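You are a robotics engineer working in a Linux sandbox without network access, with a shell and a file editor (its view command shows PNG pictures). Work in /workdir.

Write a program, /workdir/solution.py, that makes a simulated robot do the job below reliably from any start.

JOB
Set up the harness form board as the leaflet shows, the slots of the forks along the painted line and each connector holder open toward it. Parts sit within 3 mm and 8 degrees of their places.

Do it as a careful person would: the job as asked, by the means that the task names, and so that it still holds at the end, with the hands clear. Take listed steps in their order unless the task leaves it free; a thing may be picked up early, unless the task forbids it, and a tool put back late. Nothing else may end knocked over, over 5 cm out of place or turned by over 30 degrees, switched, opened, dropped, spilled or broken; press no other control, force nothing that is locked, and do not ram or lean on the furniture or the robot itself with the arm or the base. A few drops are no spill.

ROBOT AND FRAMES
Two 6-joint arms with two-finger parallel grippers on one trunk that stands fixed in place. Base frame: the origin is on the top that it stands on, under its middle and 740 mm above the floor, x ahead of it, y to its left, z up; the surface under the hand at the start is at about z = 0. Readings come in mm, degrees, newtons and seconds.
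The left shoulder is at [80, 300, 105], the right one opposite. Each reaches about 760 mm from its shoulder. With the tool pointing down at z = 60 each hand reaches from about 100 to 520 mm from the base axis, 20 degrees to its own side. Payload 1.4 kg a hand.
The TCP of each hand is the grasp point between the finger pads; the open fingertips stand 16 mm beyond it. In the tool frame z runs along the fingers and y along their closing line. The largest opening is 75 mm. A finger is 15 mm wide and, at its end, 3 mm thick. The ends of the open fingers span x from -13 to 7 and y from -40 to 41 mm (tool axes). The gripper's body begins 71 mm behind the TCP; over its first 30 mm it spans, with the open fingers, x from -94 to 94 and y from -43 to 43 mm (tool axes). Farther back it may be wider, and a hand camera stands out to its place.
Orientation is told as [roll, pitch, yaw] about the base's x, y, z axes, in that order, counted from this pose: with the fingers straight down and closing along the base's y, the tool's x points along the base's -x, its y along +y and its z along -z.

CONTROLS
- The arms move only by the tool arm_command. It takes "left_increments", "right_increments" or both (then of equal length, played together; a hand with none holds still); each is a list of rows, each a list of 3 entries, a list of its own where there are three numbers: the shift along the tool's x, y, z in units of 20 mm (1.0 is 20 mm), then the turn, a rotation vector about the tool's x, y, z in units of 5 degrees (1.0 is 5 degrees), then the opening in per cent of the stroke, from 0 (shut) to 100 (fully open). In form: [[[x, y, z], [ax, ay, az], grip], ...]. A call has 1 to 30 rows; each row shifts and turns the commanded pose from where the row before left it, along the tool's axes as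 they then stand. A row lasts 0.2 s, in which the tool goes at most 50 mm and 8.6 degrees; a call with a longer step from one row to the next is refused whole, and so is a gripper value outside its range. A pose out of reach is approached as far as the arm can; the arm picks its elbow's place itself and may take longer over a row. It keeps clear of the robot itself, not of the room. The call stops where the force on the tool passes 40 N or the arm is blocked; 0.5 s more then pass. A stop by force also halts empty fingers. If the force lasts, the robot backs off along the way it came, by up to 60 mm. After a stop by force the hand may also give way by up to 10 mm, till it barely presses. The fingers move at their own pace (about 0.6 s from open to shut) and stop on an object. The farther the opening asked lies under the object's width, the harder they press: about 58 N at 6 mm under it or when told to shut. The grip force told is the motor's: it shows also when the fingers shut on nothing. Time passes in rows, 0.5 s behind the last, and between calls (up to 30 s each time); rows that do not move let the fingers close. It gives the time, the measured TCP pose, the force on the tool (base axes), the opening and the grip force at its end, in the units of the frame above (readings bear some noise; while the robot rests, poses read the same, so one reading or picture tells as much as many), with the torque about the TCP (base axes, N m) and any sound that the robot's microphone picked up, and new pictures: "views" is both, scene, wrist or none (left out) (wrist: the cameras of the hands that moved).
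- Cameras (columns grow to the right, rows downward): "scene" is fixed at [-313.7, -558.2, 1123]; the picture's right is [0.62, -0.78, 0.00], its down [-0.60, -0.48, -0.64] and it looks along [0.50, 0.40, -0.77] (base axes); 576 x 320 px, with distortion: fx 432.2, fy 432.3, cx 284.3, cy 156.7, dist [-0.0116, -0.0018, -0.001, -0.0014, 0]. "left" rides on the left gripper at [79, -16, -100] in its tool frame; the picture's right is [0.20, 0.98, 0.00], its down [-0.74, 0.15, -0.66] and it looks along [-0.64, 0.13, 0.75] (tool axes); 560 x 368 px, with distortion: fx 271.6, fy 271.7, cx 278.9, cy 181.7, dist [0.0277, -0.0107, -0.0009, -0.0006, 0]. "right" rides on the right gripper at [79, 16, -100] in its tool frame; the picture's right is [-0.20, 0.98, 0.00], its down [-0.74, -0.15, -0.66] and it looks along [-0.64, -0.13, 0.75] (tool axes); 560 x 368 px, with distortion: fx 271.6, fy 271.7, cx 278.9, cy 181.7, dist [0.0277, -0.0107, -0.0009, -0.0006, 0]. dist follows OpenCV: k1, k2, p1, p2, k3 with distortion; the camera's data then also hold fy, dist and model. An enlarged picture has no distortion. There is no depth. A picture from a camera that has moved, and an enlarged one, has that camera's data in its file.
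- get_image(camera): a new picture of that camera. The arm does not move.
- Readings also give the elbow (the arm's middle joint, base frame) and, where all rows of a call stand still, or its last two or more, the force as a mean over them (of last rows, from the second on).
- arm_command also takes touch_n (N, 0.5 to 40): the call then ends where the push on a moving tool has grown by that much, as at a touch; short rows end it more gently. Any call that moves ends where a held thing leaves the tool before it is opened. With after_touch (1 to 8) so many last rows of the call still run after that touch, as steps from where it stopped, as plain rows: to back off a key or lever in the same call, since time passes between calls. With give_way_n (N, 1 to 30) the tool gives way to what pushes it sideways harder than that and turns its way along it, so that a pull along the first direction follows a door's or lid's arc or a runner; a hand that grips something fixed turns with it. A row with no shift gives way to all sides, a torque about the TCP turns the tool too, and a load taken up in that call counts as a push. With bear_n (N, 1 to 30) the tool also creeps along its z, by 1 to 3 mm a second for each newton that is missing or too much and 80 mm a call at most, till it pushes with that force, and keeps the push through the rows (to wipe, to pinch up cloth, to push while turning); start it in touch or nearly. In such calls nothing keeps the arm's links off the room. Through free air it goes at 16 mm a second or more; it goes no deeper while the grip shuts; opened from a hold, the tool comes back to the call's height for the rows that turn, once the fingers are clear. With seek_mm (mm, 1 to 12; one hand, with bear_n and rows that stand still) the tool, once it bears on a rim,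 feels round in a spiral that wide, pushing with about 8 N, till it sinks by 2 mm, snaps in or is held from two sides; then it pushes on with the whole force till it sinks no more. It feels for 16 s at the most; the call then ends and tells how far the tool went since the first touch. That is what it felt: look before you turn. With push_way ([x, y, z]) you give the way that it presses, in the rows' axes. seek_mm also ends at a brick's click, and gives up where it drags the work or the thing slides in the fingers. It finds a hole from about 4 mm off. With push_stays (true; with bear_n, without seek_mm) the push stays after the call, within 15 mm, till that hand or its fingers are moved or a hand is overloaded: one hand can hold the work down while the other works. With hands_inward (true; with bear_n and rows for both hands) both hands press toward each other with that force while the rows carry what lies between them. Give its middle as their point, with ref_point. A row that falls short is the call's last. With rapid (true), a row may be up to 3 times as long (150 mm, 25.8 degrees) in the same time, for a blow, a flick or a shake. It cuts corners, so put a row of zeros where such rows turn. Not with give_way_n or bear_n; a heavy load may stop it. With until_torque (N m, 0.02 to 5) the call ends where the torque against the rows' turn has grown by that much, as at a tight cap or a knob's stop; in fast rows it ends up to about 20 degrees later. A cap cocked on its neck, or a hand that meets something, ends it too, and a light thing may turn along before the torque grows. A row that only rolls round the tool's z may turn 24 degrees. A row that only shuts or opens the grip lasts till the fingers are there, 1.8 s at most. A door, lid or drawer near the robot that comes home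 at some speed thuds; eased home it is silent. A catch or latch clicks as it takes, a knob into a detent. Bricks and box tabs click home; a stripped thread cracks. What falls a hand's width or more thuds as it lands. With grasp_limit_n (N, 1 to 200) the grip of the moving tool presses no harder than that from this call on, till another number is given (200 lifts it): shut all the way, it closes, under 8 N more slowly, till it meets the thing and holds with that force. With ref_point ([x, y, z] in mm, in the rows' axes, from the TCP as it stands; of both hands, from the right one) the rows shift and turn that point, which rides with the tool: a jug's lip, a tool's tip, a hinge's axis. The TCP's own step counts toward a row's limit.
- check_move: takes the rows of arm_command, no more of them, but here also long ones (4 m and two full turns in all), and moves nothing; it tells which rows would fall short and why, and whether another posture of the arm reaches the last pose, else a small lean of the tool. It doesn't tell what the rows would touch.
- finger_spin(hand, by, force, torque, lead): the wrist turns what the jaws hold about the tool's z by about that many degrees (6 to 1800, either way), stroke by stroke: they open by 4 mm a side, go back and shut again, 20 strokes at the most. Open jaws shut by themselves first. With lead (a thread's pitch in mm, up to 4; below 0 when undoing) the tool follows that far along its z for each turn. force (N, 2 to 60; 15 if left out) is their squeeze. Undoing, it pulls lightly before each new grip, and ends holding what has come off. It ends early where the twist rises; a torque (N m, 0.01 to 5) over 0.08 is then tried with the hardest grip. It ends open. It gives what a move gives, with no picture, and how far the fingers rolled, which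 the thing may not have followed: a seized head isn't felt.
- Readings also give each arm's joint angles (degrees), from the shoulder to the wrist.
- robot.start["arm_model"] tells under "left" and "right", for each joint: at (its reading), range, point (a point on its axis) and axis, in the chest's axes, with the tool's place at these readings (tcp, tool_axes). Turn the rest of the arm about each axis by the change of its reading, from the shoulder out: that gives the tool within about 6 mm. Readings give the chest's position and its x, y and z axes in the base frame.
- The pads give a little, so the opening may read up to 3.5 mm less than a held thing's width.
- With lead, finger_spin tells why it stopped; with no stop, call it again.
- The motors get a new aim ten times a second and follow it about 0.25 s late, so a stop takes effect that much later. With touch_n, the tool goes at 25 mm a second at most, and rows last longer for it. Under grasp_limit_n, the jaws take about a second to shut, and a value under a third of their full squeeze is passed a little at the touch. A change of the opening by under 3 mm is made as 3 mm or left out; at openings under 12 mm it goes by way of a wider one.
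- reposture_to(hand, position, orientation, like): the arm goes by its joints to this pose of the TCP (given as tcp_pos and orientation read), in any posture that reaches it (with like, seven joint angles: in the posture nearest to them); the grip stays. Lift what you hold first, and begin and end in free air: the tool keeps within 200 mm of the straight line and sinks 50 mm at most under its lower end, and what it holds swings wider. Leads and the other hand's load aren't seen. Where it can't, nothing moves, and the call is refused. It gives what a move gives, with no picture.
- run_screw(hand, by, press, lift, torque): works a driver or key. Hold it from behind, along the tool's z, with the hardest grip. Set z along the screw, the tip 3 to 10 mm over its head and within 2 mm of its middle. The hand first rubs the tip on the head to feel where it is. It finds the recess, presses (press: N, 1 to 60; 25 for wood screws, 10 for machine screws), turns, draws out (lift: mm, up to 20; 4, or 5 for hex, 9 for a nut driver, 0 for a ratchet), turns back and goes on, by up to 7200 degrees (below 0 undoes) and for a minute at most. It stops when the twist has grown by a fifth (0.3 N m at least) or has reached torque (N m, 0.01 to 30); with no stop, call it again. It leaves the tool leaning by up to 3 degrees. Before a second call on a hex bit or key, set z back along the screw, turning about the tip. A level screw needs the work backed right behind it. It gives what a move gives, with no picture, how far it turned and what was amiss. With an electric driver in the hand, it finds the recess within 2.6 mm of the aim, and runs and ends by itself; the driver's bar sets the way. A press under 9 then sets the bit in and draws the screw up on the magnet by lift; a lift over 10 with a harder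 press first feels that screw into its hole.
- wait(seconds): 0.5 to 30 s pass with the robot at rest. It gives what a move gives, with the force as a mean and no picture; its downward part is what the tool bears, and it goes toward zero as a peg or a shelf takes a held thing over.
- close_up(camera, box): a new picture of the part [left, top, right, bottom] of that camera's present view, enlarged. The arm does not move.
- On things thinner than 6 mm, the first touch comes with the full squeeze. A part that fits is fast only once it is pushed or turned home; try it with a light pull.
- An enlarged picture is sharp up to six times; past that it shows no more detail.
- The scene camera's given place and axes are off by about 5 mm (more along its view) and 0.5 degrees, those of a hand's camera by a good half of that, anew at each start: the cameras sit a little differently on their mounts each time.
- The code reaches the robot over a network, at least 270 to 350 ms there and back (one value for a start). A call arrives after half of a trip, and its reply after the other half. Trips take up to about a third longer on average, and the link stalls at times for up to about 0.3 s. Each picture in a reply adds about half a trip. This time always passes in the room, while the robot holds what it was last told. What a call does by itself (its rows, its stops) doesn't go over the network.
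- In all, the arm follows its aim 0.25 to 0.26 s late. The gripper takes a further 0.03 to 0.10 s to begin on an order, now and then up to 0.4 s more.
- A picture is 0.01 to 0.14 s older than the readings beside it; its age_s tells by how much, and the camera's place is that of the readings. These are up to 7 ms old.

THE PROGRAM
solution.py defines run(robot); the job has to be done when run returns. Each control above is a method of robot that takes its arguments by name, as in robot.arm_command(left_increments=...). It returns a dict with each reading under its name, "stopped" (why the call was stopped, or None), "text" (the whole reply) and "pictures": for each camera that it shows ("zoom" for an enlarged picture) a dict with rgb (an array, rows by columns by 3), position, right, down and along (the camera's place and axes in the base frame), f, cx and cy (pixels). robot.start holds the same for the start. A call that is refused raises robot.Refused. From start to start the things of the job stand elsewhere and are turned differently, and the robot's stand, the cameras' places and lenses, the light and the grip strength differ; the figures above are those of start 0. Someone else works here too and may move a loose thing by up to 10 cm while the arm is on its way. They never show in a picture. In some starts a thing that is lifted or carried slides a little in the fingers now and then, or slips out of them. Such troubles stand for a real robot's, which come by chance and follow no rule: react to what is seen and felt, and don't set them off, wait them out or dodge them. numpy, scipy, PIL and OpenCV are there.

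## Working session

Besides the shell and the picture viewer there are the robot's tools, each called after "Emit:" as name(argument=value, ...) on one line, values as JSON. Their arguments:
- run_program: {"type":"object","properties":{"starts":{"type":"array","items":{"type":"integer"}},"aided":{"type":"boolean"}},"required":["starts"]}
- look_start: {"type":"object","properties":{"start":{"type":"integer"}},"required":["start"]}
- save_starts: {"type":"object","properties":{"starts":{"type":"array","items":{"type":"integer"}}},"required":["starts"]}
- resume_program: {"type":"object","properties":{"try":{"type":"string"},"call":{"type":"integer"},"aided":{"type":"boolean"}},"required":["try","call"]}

Start 0 reads:
time: 0.0
left_tcp_pos: [397.3, 297.2, 132.4]
left_orientation: [-0.3, 0.0, 0.2]
left_wrist_force: [-0.6, 0.2, 0.4]
left_moment: [-0.02, 0.01, 0.01]
left_opening: 74.9
left_gripper_force: 0.1
left_joint angles: [0.2, 24.8, 0.0, 72.6, 82.6, 89.7, 0.4]
left_elbow: [190.9, 299.0, 345.0]
right_tcp_pos: [398.8, -297.9, 130.9]
right_orientation: [0.2, -0.3, -0.2]
right_wrist_force: [0.0, -0.1, 0.4]
right_moment: [0.0, 0.02, 0.02]
right_opening: 74.9
right_gripper_force: 0.1
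right_joint angles: [0.2, 24.7, 0.0, 72.9, 82.0, 89.8, 0.4]
right_elbow: [191.0, -299.9, 345.1]
chest position: [-0.1, 0.1, 105.1]
chest axes: [[1.0, 0.0, 0.0], [0.0, 1.0, 0.0], [0.0, 0.0, 1.0]]
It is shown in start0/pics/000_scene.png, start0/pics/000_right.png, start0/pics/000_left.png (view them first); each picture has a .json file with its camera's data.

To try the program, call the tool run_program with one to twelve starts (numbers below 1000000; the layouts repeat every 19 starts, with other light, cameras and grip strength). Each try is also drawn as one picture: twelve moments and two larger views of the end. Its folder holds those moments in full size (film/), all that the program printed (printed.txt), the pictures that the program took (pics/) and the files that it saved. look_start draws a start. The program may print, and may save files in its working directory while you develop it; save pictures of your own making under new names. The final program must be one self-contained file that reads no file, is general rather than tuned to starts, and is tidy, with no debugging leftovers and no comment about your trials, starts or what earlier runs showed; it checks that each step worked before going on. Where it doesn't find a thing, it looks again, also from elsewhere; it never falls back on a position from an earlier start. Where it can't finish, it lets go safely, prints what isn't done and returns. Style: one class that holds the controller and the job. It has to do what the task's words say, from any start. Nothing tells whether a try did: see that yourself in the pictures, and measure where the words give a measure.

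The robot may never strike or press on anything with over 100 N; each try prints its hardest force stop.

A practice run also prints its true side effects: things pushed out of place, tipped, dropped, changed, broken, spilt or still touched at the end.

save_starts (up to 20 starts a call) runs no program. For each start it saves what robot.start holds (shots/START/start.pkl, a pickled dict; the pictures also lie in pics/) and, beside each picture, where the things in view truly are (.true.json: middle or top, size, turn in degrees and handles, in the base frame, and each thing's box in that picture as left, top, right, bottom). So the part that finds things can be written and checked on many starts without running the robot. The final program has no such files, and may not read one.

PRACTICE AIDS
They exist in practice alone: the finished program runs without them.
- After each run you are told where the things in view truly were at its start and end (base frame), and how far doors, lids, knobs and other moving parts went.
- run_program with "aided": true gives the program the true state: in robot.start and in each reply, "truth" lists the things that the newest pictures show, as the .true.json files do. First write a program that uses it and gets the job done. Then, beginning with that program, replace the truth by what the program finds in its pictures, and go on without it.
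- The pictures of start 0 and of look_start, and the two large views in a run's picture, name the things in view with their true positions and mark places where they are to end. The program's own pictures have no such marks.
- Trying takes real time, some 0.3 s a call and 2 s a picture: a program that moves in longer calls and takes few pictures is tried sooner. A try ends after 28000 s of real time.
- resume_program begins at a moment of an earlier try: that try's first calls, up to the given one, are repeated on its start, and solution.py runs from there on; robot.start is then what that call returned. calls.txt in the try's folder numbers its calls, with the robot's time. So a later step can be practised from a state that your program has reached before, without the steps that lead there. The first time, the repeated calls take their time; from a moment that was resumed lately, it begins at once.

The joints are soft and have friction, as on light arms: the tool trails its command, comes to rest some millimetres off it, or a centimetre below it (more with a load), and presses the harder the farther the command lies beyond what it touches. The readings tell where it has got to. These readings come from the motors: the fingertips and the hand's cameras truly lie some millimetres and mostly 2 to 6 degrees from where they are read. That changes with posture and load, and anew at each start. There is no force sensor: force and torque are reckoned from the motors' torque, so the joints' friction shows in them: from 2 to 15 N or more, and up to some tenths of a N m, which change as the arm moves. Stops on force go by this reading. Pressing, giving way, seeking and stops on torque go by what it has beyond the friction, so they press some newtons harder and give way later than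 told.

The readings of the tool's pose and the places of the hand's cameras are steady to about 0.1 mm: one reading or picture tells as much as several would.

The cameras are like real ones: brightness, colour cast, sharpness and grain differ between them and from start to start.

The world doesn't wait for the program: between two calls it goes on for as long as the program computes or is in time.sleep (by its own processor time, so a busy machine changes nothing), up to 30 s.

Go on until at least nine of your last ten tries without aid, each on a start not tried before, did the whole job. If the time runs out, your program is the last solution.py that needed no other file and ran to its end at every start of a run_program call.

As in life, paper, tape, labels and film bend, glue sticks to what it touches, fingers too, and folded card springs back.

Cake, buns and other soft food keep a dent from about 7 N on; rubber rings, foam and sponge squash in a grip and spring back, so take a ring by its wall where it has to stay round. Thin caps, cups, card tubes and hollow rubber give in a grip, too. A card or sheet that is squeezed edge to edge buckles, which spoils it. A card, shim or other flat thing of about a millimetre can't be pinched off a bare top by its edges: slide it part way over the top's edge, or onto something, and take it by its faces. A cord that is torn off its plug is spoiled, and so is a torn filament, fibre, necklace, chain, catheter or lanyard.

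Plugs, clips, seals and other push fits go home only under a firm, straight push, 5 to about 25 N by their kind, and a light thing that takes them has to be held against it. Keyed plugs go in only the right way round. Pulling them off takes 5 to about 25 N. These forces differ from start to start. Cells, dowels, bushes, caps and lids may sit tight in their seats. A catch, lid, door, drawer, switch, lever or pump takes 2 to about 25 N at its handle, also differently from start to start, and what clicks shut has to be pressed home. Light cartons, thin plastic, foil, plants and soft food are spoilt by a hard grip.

```bash
cd /workdir; ls -laR . | head -60; cat start0/pics/*.json; nproc; python3 -V
```

```text
.:
total 16
drwxr-xr-x  4 agent agent 4096 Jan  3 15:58 .
drwxr-xr-x 22 root  root  4096 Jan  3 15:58 ..
drwxr-xr-x  2 agent agent 4096 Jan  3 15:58 pics
drwxr-xr-x  3 agent agent 4096 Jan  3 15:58 start0

./pics:
total 8
drwxr-xr-x 2 agent agent 4096 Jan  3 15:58 .
drwxr-xr-x 4 agent agent 4096 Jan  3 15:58 ..

./start0:
total 12
drwxr-xr-x 3 agent agent 4096 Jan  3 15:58 .
drwxr-xr-x 4 agent agent 4096 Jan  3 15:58 ..
drwxr-xr-x 2 agent agent 4096 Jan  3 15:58 pics

./start0/pics:
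total 724
drwxr-xr-x 2 agent agent   4096 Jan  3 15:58 .
drwxr-xr-x 3 agent agent   4096 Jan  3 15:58 ..
-rw-r--r-- 1 agent agent    275 Jan  1  1970 000_left.json
-rw-r--r-- 1 agent agent 228195 Jan  1  1970 000_left.png
-rw-r--r-- 1 agent agent    277 Jan  1  1970 000_right.json
-rw-r--r-- 1 agent agent 221551 Jan  1  1970 000_right.png
-rw-r--r-- 1 agent agent    275 Jan  1  1970 000_scene.json
-rw-r--r-- 1 agent agent 265869 Jan  1  1970 000_scene.png
{"position": [318.9, 281.9, 231.8], "right": [-0.2071, 0.9783, -0.0064], "down": [0.7381, 0.1606, 0.6554], "along": [0.6422, 0.131, -0.7553], "f": 271.6, "cx": 278.9, "cy": 181.7, "fy": 271.7, "dist": [0.0277, -0.0107, -0.0009, -0.0006, 0], "model": "radial", "age_s": 0.097}{"position": [319.6, -281.3, 231.2], "right": [0.2054, 0.9787, 0.0038], "down": [0.7342, -0.1566, 0.6607], "along": [0.6472, -0.1329, -0.7507], "f": 271.6, "cx": 278.9, "cy": 181.7, "fy": 271.7, "dist": [0.0277, -0.0107, -0.0009, -0.0006, 0], "model": "radial", "age_s": 0.101}{"position": [-313.7, -558.2, 1123.0], "right": [0.6242, -0.7813, 0.0], "down": [-0.6, -0.4793, -0.6405], "along": [0.5004, 0.3998, -0.7679], "f": 432.2, "cx": 284.3, "cy": 156.7, "fy": 432.3, "dist": [-0.0116, -0.0018, -0.001, -0.0014, 0], "model": "radial", "age_s": 0.102}2
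Python 3.13.15
```

View /workdir/start0/pics/000_scene.png

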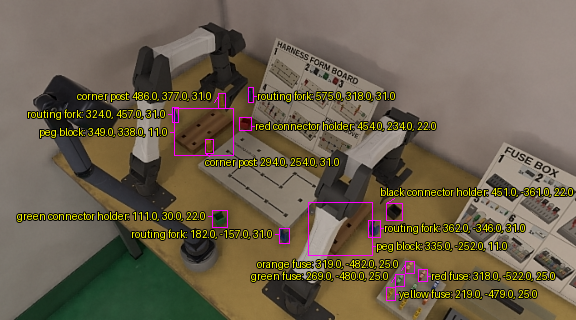

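View /workdir/start0/pics/000_right.png

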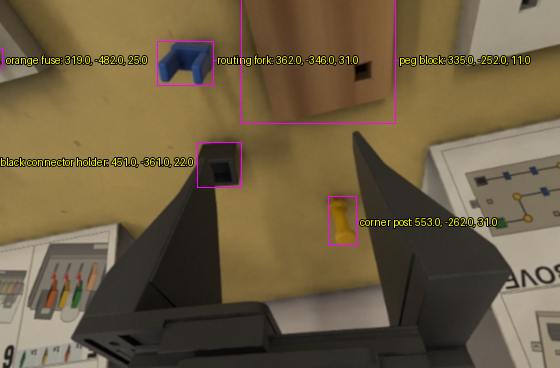

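View /workdir/start0/pics/000_left.png

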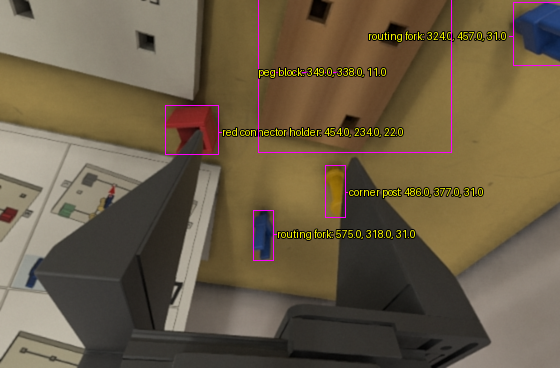

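Emit:
save_starts(starts=[0,1,2,3,4,5,6,7,8,9,10,11,12,13,14,15,16,17,18])

```text
shots/0: start.pkl, pics/000_scene.true.json, pics/000_right.true.json, pics/000_left.true.json
shots/1: start.pkl, pics/000_scene.true.json, pics/000_right.true.json, pics/000_left.true.json
shots/2: start.pkl, pics/000_scene.true.json, pics/000_right.true.json, pics/000_left.true.json
shots/3: start.pkl, pics/000_scene.true.json, pics/000_right.true.json, pics/000_left.true.json
shots/4: start.pkl, pics/000_scene.true.json, pics/000_right.true.json, pics/000_left.true.json
shots/5: start.pkl, pics/000_scene.true.json, pics/000_right.true.json, pics/000_left.true.json
shots/6: start.pkl, pics/000_scene.true.json, pics/000_right.true.json, pics/000_left.true.json
shots/7: start.pkl, pics/000_scene.true.json, pics/000_right.true.json, pics/000_left.true.json
shots/8: start.pkl, pics/000_scene.true.json, pics/000_right.true.json, pics/000_left.true.json
shots/9: start.pkl, pics/000_scene.true.json, pics/000_right.true.json, pics/000_left.true.json
shots/10: start.pkl, pics/000_scene.true.json, pics/000_right.true.json, pics/000_left.true.json
shots/11: start.pkl, pics/000_scene.true.json, pics/000_right.true.json, pics/000_left.true.json
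shots/12: start.pkl, pics/000_scene.true.json, pics/000_right.true.json, pics/000_left.true.json
shots/13: start.pkl, pics/000_scene.true.json, pics/000_right.true.json, pics/000_left.true.json
shots/14: start.pkl, pics/000_scene.true.json, pics/000_right.true.json, pics/000_left.true.json
shots/15: start.pkl, pics/000_scene.true.json, pics/000_right.true.json, pics/000_left.true.json
shots/16: start.pkl, pics/000_scene.true.json, pics/000_right.true.json, pics/000_left.true.json
shots/17: start.pkl, pics/000_scene.true.json, pics/000_right.true.json, pics/000_left.true.json
shots/18: start.pkl, pics/000_scene.true.json, pics/000_right.true.json, pics/000_left.true.json
```

Emit:
look_start(start=1)

```text
time: 0.0
left_tcp_pos: [396.1, 297.2, 132.5]
left_orientation: [-0.3, 0.4, 0.2]
left_wrist_force: [-1.9, 0.1, 0.3]
left_moment: [-0.03, -0.01, 0.03]
left_opening: 75.0
left_gripper_force: 0.1
left_joint angles: [0.3, 24.9, 0.0, 72.5, 82.9, 89.7, 0.5]
left_elbow: [191.0, 299.0, 345.0]
right_tcp_pos: [398.8, -297.0, 131.1]
right_orientation: [0.4, -0.3, -0.3]
right_wrist_force: [-0.8, 0.5, 0.0]
right_moment: [-0.02, 0.0, -0.03]
right_opening: 75.0
right_gripper_force: 0.1
right_joint angles: [0.2, 24.9, 0.0, 72.8, 82.1, 89.6, 0.6]
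right_elbow: [191.0, -298.9, 345.2]
chest position: [-0.0, -0.0, 105.0]
chest axes: [[1.0, 0.0, 0.0], [0.0, 1.0, 0.0], [0.0, 0.0, 1.0]]
pictures: runs/002_start1/pics/000_scene.png, runs/002_start1/pics/000_right.png, runs/002_start1/pics/000_left.png
```

```bash
cd /workdir; ls -R shots/0 runs; cat shots/0/pics/000_scene.true.json; echo; cat shots/0/pics/000_left.true.json; python3 -c "
import pickle
d=pickle.load(open('shots/0/start.pkl','rb'))
for k,v in d.items():
    if k!='pictures': print(k,':',v)
for k,v in d['pictures'].items():
    print(k,{a:(b if a!='rgb' else b.shape) for a,b in v.items()})
"
```

```text
runs:
002_start1

runs/002_start1:
pics

runs/002_start1/pics:
000_left.json
000_left.png
000_right.json
000_right.png
000_scene.json
000_scene.png

shots/0:
pics
start.pkl

shots/0/pics:
000_left.json
000_left.png
000_left.true.json
000_right.json
000_right.png
000_right.true.json
000_scene.json
000_scene.png
000_scene.true.json
{"time_s": 0.0, "things": [{"name": "routing fork", "centre": [324.0, 457.0, 31.0], "size": [16.0, 26.0, 61.0], "yaw": -38.0, "tilt": 0, "foot_top_z": [0.0, 61.0], "box": [172, 107, 178, 122]}, {"name": "routing fork", "centre": [575.0, 318.0, 31.0], "size": [16.0, 26.0, 61.0], "yaw": 122.0, "tilt": 0, "foot_top_z": [0.0, 61.0], "box": [248, 87, 253, 102]}, {"name": "routing fork", "centre": [362.0, -346.0, 31.0], "size": [16.0, 26.0, 61.0], "yaw": 161.0, "tilt": 0, "foot_top_z": [0.0, 61.0], "box": [368, 220, 380, 237]}, {"name": "routing fork", "centre": [182.0, -157.0, 31.0], "size": [16.0, 26.0, 61.0], "yaw": 178.0, "tilt": 0, "foot_top_z": [0.0, 61.0], "box": [279, 228, 289, 243]}, {"name": "corner post", "centre": [486.0, 377.0, 31.0], "size": [22.0, 22.0, 61.0], "yaw": 143.0, "tilt": 0, "foot_top_z": [0.0, 61.0], "box": [218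, 93, 225, 108]}, {"name": "corner post", "centre": [294.0, 254.0, 31.0], "size": [22.0, 22.0, 61.0], "yaw": -144.0, "tilt": 0, "foot_top_z": [0.0, 61.0], "box": [205, 139, 213, 153]}, {"name": "corner post", "centre": [553.0, -262.0, 31.0], "size": [22.0, 22.0, 61.0], "yaw": -25.0, "tilt": 0, "foot_top_z": [0.0, 61.0]}, {"name": "red connector holder", "centre": [454.0, 234.0, 22.0], "size": [32.0, 30.0, 43.0], "yaw": -72.0, "tilt": 0, "foot_top_z": [0.0, 43.0], "box": [239, 117, 251, 130]}, {"name": "green connector holder", "centre": [111.0, 30.0, 22.0], "size": [32.0, 30.0, 43.0], "yaw": -19.0, "tilt": 0, "foot_top_z": [0.0, 43.0], "box": [212, 210, 227, 227]}, {"name": "black connector holder", "centre": [451.0, -361.0, 22.0], "size": [32.0, 30.0, 43.0], "yaw": -101.0, "tilt": 0, "foot_top_z": [0.0, 43.0], "box": [386, 203, 402, 220]}, {"name": "peg block", "centre": [349.0, 338.0, 11.0], "size": [96.0, 190.0, 22.0], "yaw": -91.0, "tilt": 0, "foot_top_z": [0.0, 22.0], "box": [174, 108, 233, 155]}, {"name": "peg block", "centre": [335.0, -252.0, 11.0], "size": [96.0, 190.0, 22.0], "yaw": -91.0, "tilt": 0, "foot_top_z": [0.0, 22.0], "box": [308, 202, 372, 255]}, {"name": "orange fuse", "centre": [319.0, -482.0, 25.0], "size": [9.0, 29.0, 34.0], "yaw": -91.0, "tilt": 0, "foot_top_z": [8.0, 42.0], "box": [405, 261, 414, 273]}, {"name": "green fuse", "centre": [269.0, -480.0, 25.0], "size": [9.0, 29.0, 34.0], "yaw": -91.0, "tilt": 0, "foot_top_z": [8.0, 42.0], "box": [395, 274, 404, 286]}, {"name": "red fuse", "centre": [318.0, -522.0, 25.0], "size": [9.0, 29.0, 34.0], "yaw": -91.0, "tilt": 0, "foot_top_z": [8.0, 42.0], "box": [418, 269, 427, 281]}, {"name": "yellow fuse", "centre": [219.0, -479.0, 25.0], "size": [9.0, 29.0, 34.0], "yaw": -91.0, "tilt": 0, "foot_top_z":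 [8.0, 42.0], "box": [386, 287, 395, 300]}]}
{"time_s": 0.0, "things": [{"name": "routing fork", "centre": [324.0, 457.0, 31.0], "size": [16.0, 26.0, 61.0], "yaw": -38.0, "tilt": 0, "foot_top_z": [0.0, 61.0], "box": [513, 2, 567, 65]}, {"name": "routing fork", "centre": [575.0, 318.0, 31.0], "size": [16.0, 26.0, 61.0], "yaw": 122.0, "tilt": 0, "foot_top_z": [0.0, 61.0], "box": [253, 210, 273, 260]}, {"name": "routing fork", "centre": [362.0, -346.0, 31.0], "size": [16.0, 26.0, 61.0], "yaw": 161.0, "tilt": 0, "foot_top_z": [0.0, 61.0]}, {"name": "routing fork", "centre": [182.0, -157.0, 31.0], "size": [16.0, 26.0, 61.0], "yaw": 178.0, "tilt": 0, "foot_top_z": [0.0, 61.0]}, {"name": "corner post", "centre": [486.0, 377.0, 31.0], "size": [22.0, 22.0, 61.0], "yaw": 143.0, "tilt": 0, "foot_top_z": [0.0, 61.0], "box": [325, 165, 345, 217]}, {"name": "corner post", "centre": [294.0, 254.0, 31.0], "size": [22.0, 22.0, 61.0], "yaw": -144.0, "tilt": 0, "foot_top_z": [0.0, 61.0]}, {"name": "corner post", "centre": [553.0, -262.0, 31.0], "size": [22.0, 22.0, 61.0], "yaw": -25.0, "tilt": 0, "foot_top_z": [0.0, 61.0]}, {"name": "red connector holder", "centre": [454.0, 234.0, 22.0], "size": [32.0, 30.0, 43.0], "yaw": -72.0, "tilt": 0, "foot_top_z": [0.0, 43.0], "box": [165, 105, 218, 154]}, {"name": "green connector holder", "centre": [111.0, 30.0, 22.0], "size": [32.0, 30.0, 43.0], "yaw": -19.0, "tilt": 0, "foot_top_z": [0.0, 43.0]}, {"name": "black connector holder", "centre": [451.0, -361.0, 22.0], "size": [32.0, 30.0, 43.0], "yaw": -101.0, "tilt": 0, "foot_top_z": [0.0, 43.0]}, {"name": "peg block", "centre": [349.0, 338.0, 11.0], "size": [96.0, 190.0, 22.0], "yaw": -91.0, "tilt": 0, "foot_top_z": [0.0, 22.0], "box": [258, -8, 451, 152]}, {"name": "peg block", "centre": [335.0, -252.0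, 11.0], "size": [96.0, 190.0, 22.0], "yaw": -91.0, "tilt": 0, "foot_top_z": [0.0, 22.0]}, {"name": "orange fuse", "centre": [319.0, -482.0, 25.0], "size": [9.0, 29.0, 34.0], "yaw": -91.0, "tilt": 0, "foot_top_z": [8.0, 42.0]}, {"name": "green fuse", "centre": [269.0, -480.0, 25.0], "size": [9.0, 29.0, 34.0], "yaw": -91.0, "tilt": 0, "foot_top_z": [8.0, 42.0]}, {"name": "red fuse", "centre": [318.0, -522.0, 25.0], "size": [9.0, 29.0, 34.0], "yaw": -91.0, "tilt": 0, "foot_top_z": [8.0, 42.0]}, {"name": "yellow fuse", "centre": [219.0, -479.0, 25.0], "size": [9.0, 29.0, 34.0], "yaw": -91.0, "tilt": 0, "foot_top_z": [8.0, 42.0]}]}stopped : None
text : time: 0.0
left_tcp_pos: [397.3, 297.2, 132.4]
left_orientation: [-0.3, 0.0, 0.2]
left_wrist_force: [-0.6, 0.2, 0.4]
left_moment: [-0.02, 0.01, 0.01]
left_opening: 74.9
left_gripper_force: 0.1
left_joint angles: [0.2, 24.8, 0.0, 72.6, 82.6, 89.7, 0.4]
left_elbow: [190.9, 299.0, 345.0]
right_tcp_pos: [398.8, -297.9, 130.9]
right_orientation: [0.2, -0.3, -0.2]
right_wrist_force: [0.0, -0.1, 0.4]
right_moment: [0.0, 0.02, 0.02]
right_opening: 74.9
right_gripper_force: 0.1
right_joint angles: [0.2, 24.7, 0.0, 72.9, 82.0, 89.8, 0.4]
right_elbow: [191.0, -299.9, 345.1]
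chest position: [-0.1, 0.1, 105.1]
chest axes: [[1.0, 0.0, 0.0], [0.0, 1.0, 0.0], [0.0, 0.0, 1.0]]
time : 0.0
left_tcp_pos : [397.3, 297.2, 132.4]
left_orientation : [-0.3, 0.0, 0.2]
left_wrist_force : [-0.6, 0.2, 0.4]
left_moment : [-0.02, 0.01, 0.01]
left_opening : 74.9
left_gripper_force : 0.1
left_joint angles : [0.2, 24.8, 0.0, 72.6, 82.6, 89.7, 0.4]
left_elbow : [190.9, 299.0, 345.0]
right_tcp_pos : [398.8, -297.9, 130.9]
right_orientation : [0.2, -0.3, -0.2]
right_wrist_force : [0.0, -0.1, 0.4]
right_moment : [0.0, 0.02, 0.02]
right_opening : 74.9
right_gripper_force : 0.1
right_joint angles : [0.2, 24.7, 0.0, 72.9, 82.0, 89.8, 0.4]
right_elbow : [191.0, -299.9, 345.1]
chest position : [-0.1, 0.1, 105.1]
chest axes : [[1.0, 0.0, 0.0], [0.0, 1.0, 0.0], [0.0, 0.0, 1.0]]
arm_model : {'left': {'at': [0.23, 24.81, 0.0, 72.6, 82.59, 89.67, 0.43], 'range': [[-148.0, 173.0], [-88.0, 118.0], [0.0, 0.0], [2.0, 175.0], [-88.0, 88.0], [2.0, 178.0], [-118.0, 118.0]], 'point': [[60.0, 300.0, -40.9], [80.0, 299.9, 0.0], [80.0, 299.9, 0.0], [190.8, 299.4, 239.7], [441.5, 298.4, 267.6], [481.0, 298.3, 193.6], [441.4, 298.2, 158.3]], 'axis': [[0.0, 0.0, -1.0], [0.0041, 1.0, 0.0], [0.0, 0.0, 0.0], [0.0041, 1.0, 0.0], [0.0041, 1.0, 0.0], [1.0, -0.0041, 0.0], [0.0001, 0.0058, 1.0]], 'slides': [False, False, False, False, False, False, False], 'tcp': [397.4, 297.3, 27.3], 'tool_axes': [[-1.0, -0.0035, 0.0001], [-0.0035, 1.0, -0.0058], [-0.0001, -0.0058, -1.0]]}, 'right': {'at': [0.2, 24.75, 0.0, 72.91, 82.01, 89.8, 0.41], 'range': [[-148.0, 173.0], [-88.0, 118.0], [0.0, 0.0], [2.0, 175.0], [-88.0, 88.0], [2.0, 178.0], [-118.0, 118.0]], 'point': [[60.0, -300.0, -40.9], [80.0, -299.9, 0.0], [80.0, -299.9, 0.0], [190.5, -299.5, 239.8], [441.3, -298.6, 266.6], [481.3, -298.5, 192.8], [442.0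, -298.5, 157.3]], 'axis': [[0.0, 0.0, 1.0], [-0.0036, 1.0, 0.0], [0.0, 0.0, 0.0], [-0.0036, 1.0, 0.0], [-0.0036, 1.0, 0.0], [-1.0, -0.0036, -0.0057], [0.0057, 0.0034, -1.0]], 'slides': [False, False, False, False, False, False, False], 'tcp': [398.7, -297.9, 26.1], 'tool_axes': [[-1.0, 0.0036, -0.0057], [0.0036, 1.0, 0.0035], [0.0057, 0.0034, -1.0]]}}
scene {'position': array([-313.7, -558.2, 1123. ]), 'right': array([ 0.6242, -0.7813,  0.    ]), 'down': array([-0.6   , -0.4793, -0.6405]), 'along': array([ 0.5004,  0.3998, -0.7679]), 'f': 432.2, 'cx': 284.3, 'cy': 156.7, 'fy': 432.3, 'dist': array([-0.0116, -0.0018, -0.001 , -0.0014,  0.    ]), 'model': 'radial', 'age_s': 0.102, 'rgb': (320, 576, 3)}
right {'position': array([ 319.6, -281.3,  231.2]), 'right': array([0.2054, 0.9787, 0.0038]), 'down': array([ 0.7342, -0.1566,  0.6607]), 'along': array([ 0.6472, -0.1329, -0.7507]), 'f': 271.6, 'cx': 278.9, 'cy': 181.7, 'fy': 271.7, 'dist': array([ 0.0277, -0.0107, -0.0009, -0.0006,  0.    ]), 'model': 'radial', 'age_s': 0.101, 'rgb': (368, 560, 3)}
left {'position': array([318.9, 281.9, 231.8]), 'right': array([-0.2071,  0.9783, -0.0064]), 'down': array([0.7381, 0.1606, 0.6554]), 'along': array([ 0.6422,  0.131 , -0.7553]), 'f': 271.6, 'cx': 278.9, 'cy': 181.7, 'fy': 271.7, 'dist': array([ 0.0277, -0.0107, -0.0009, -0.0006,  0.    ]), 'model': 'radial', 'age_s': 0.097, 'rgb': (368, 560, 3)}
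```

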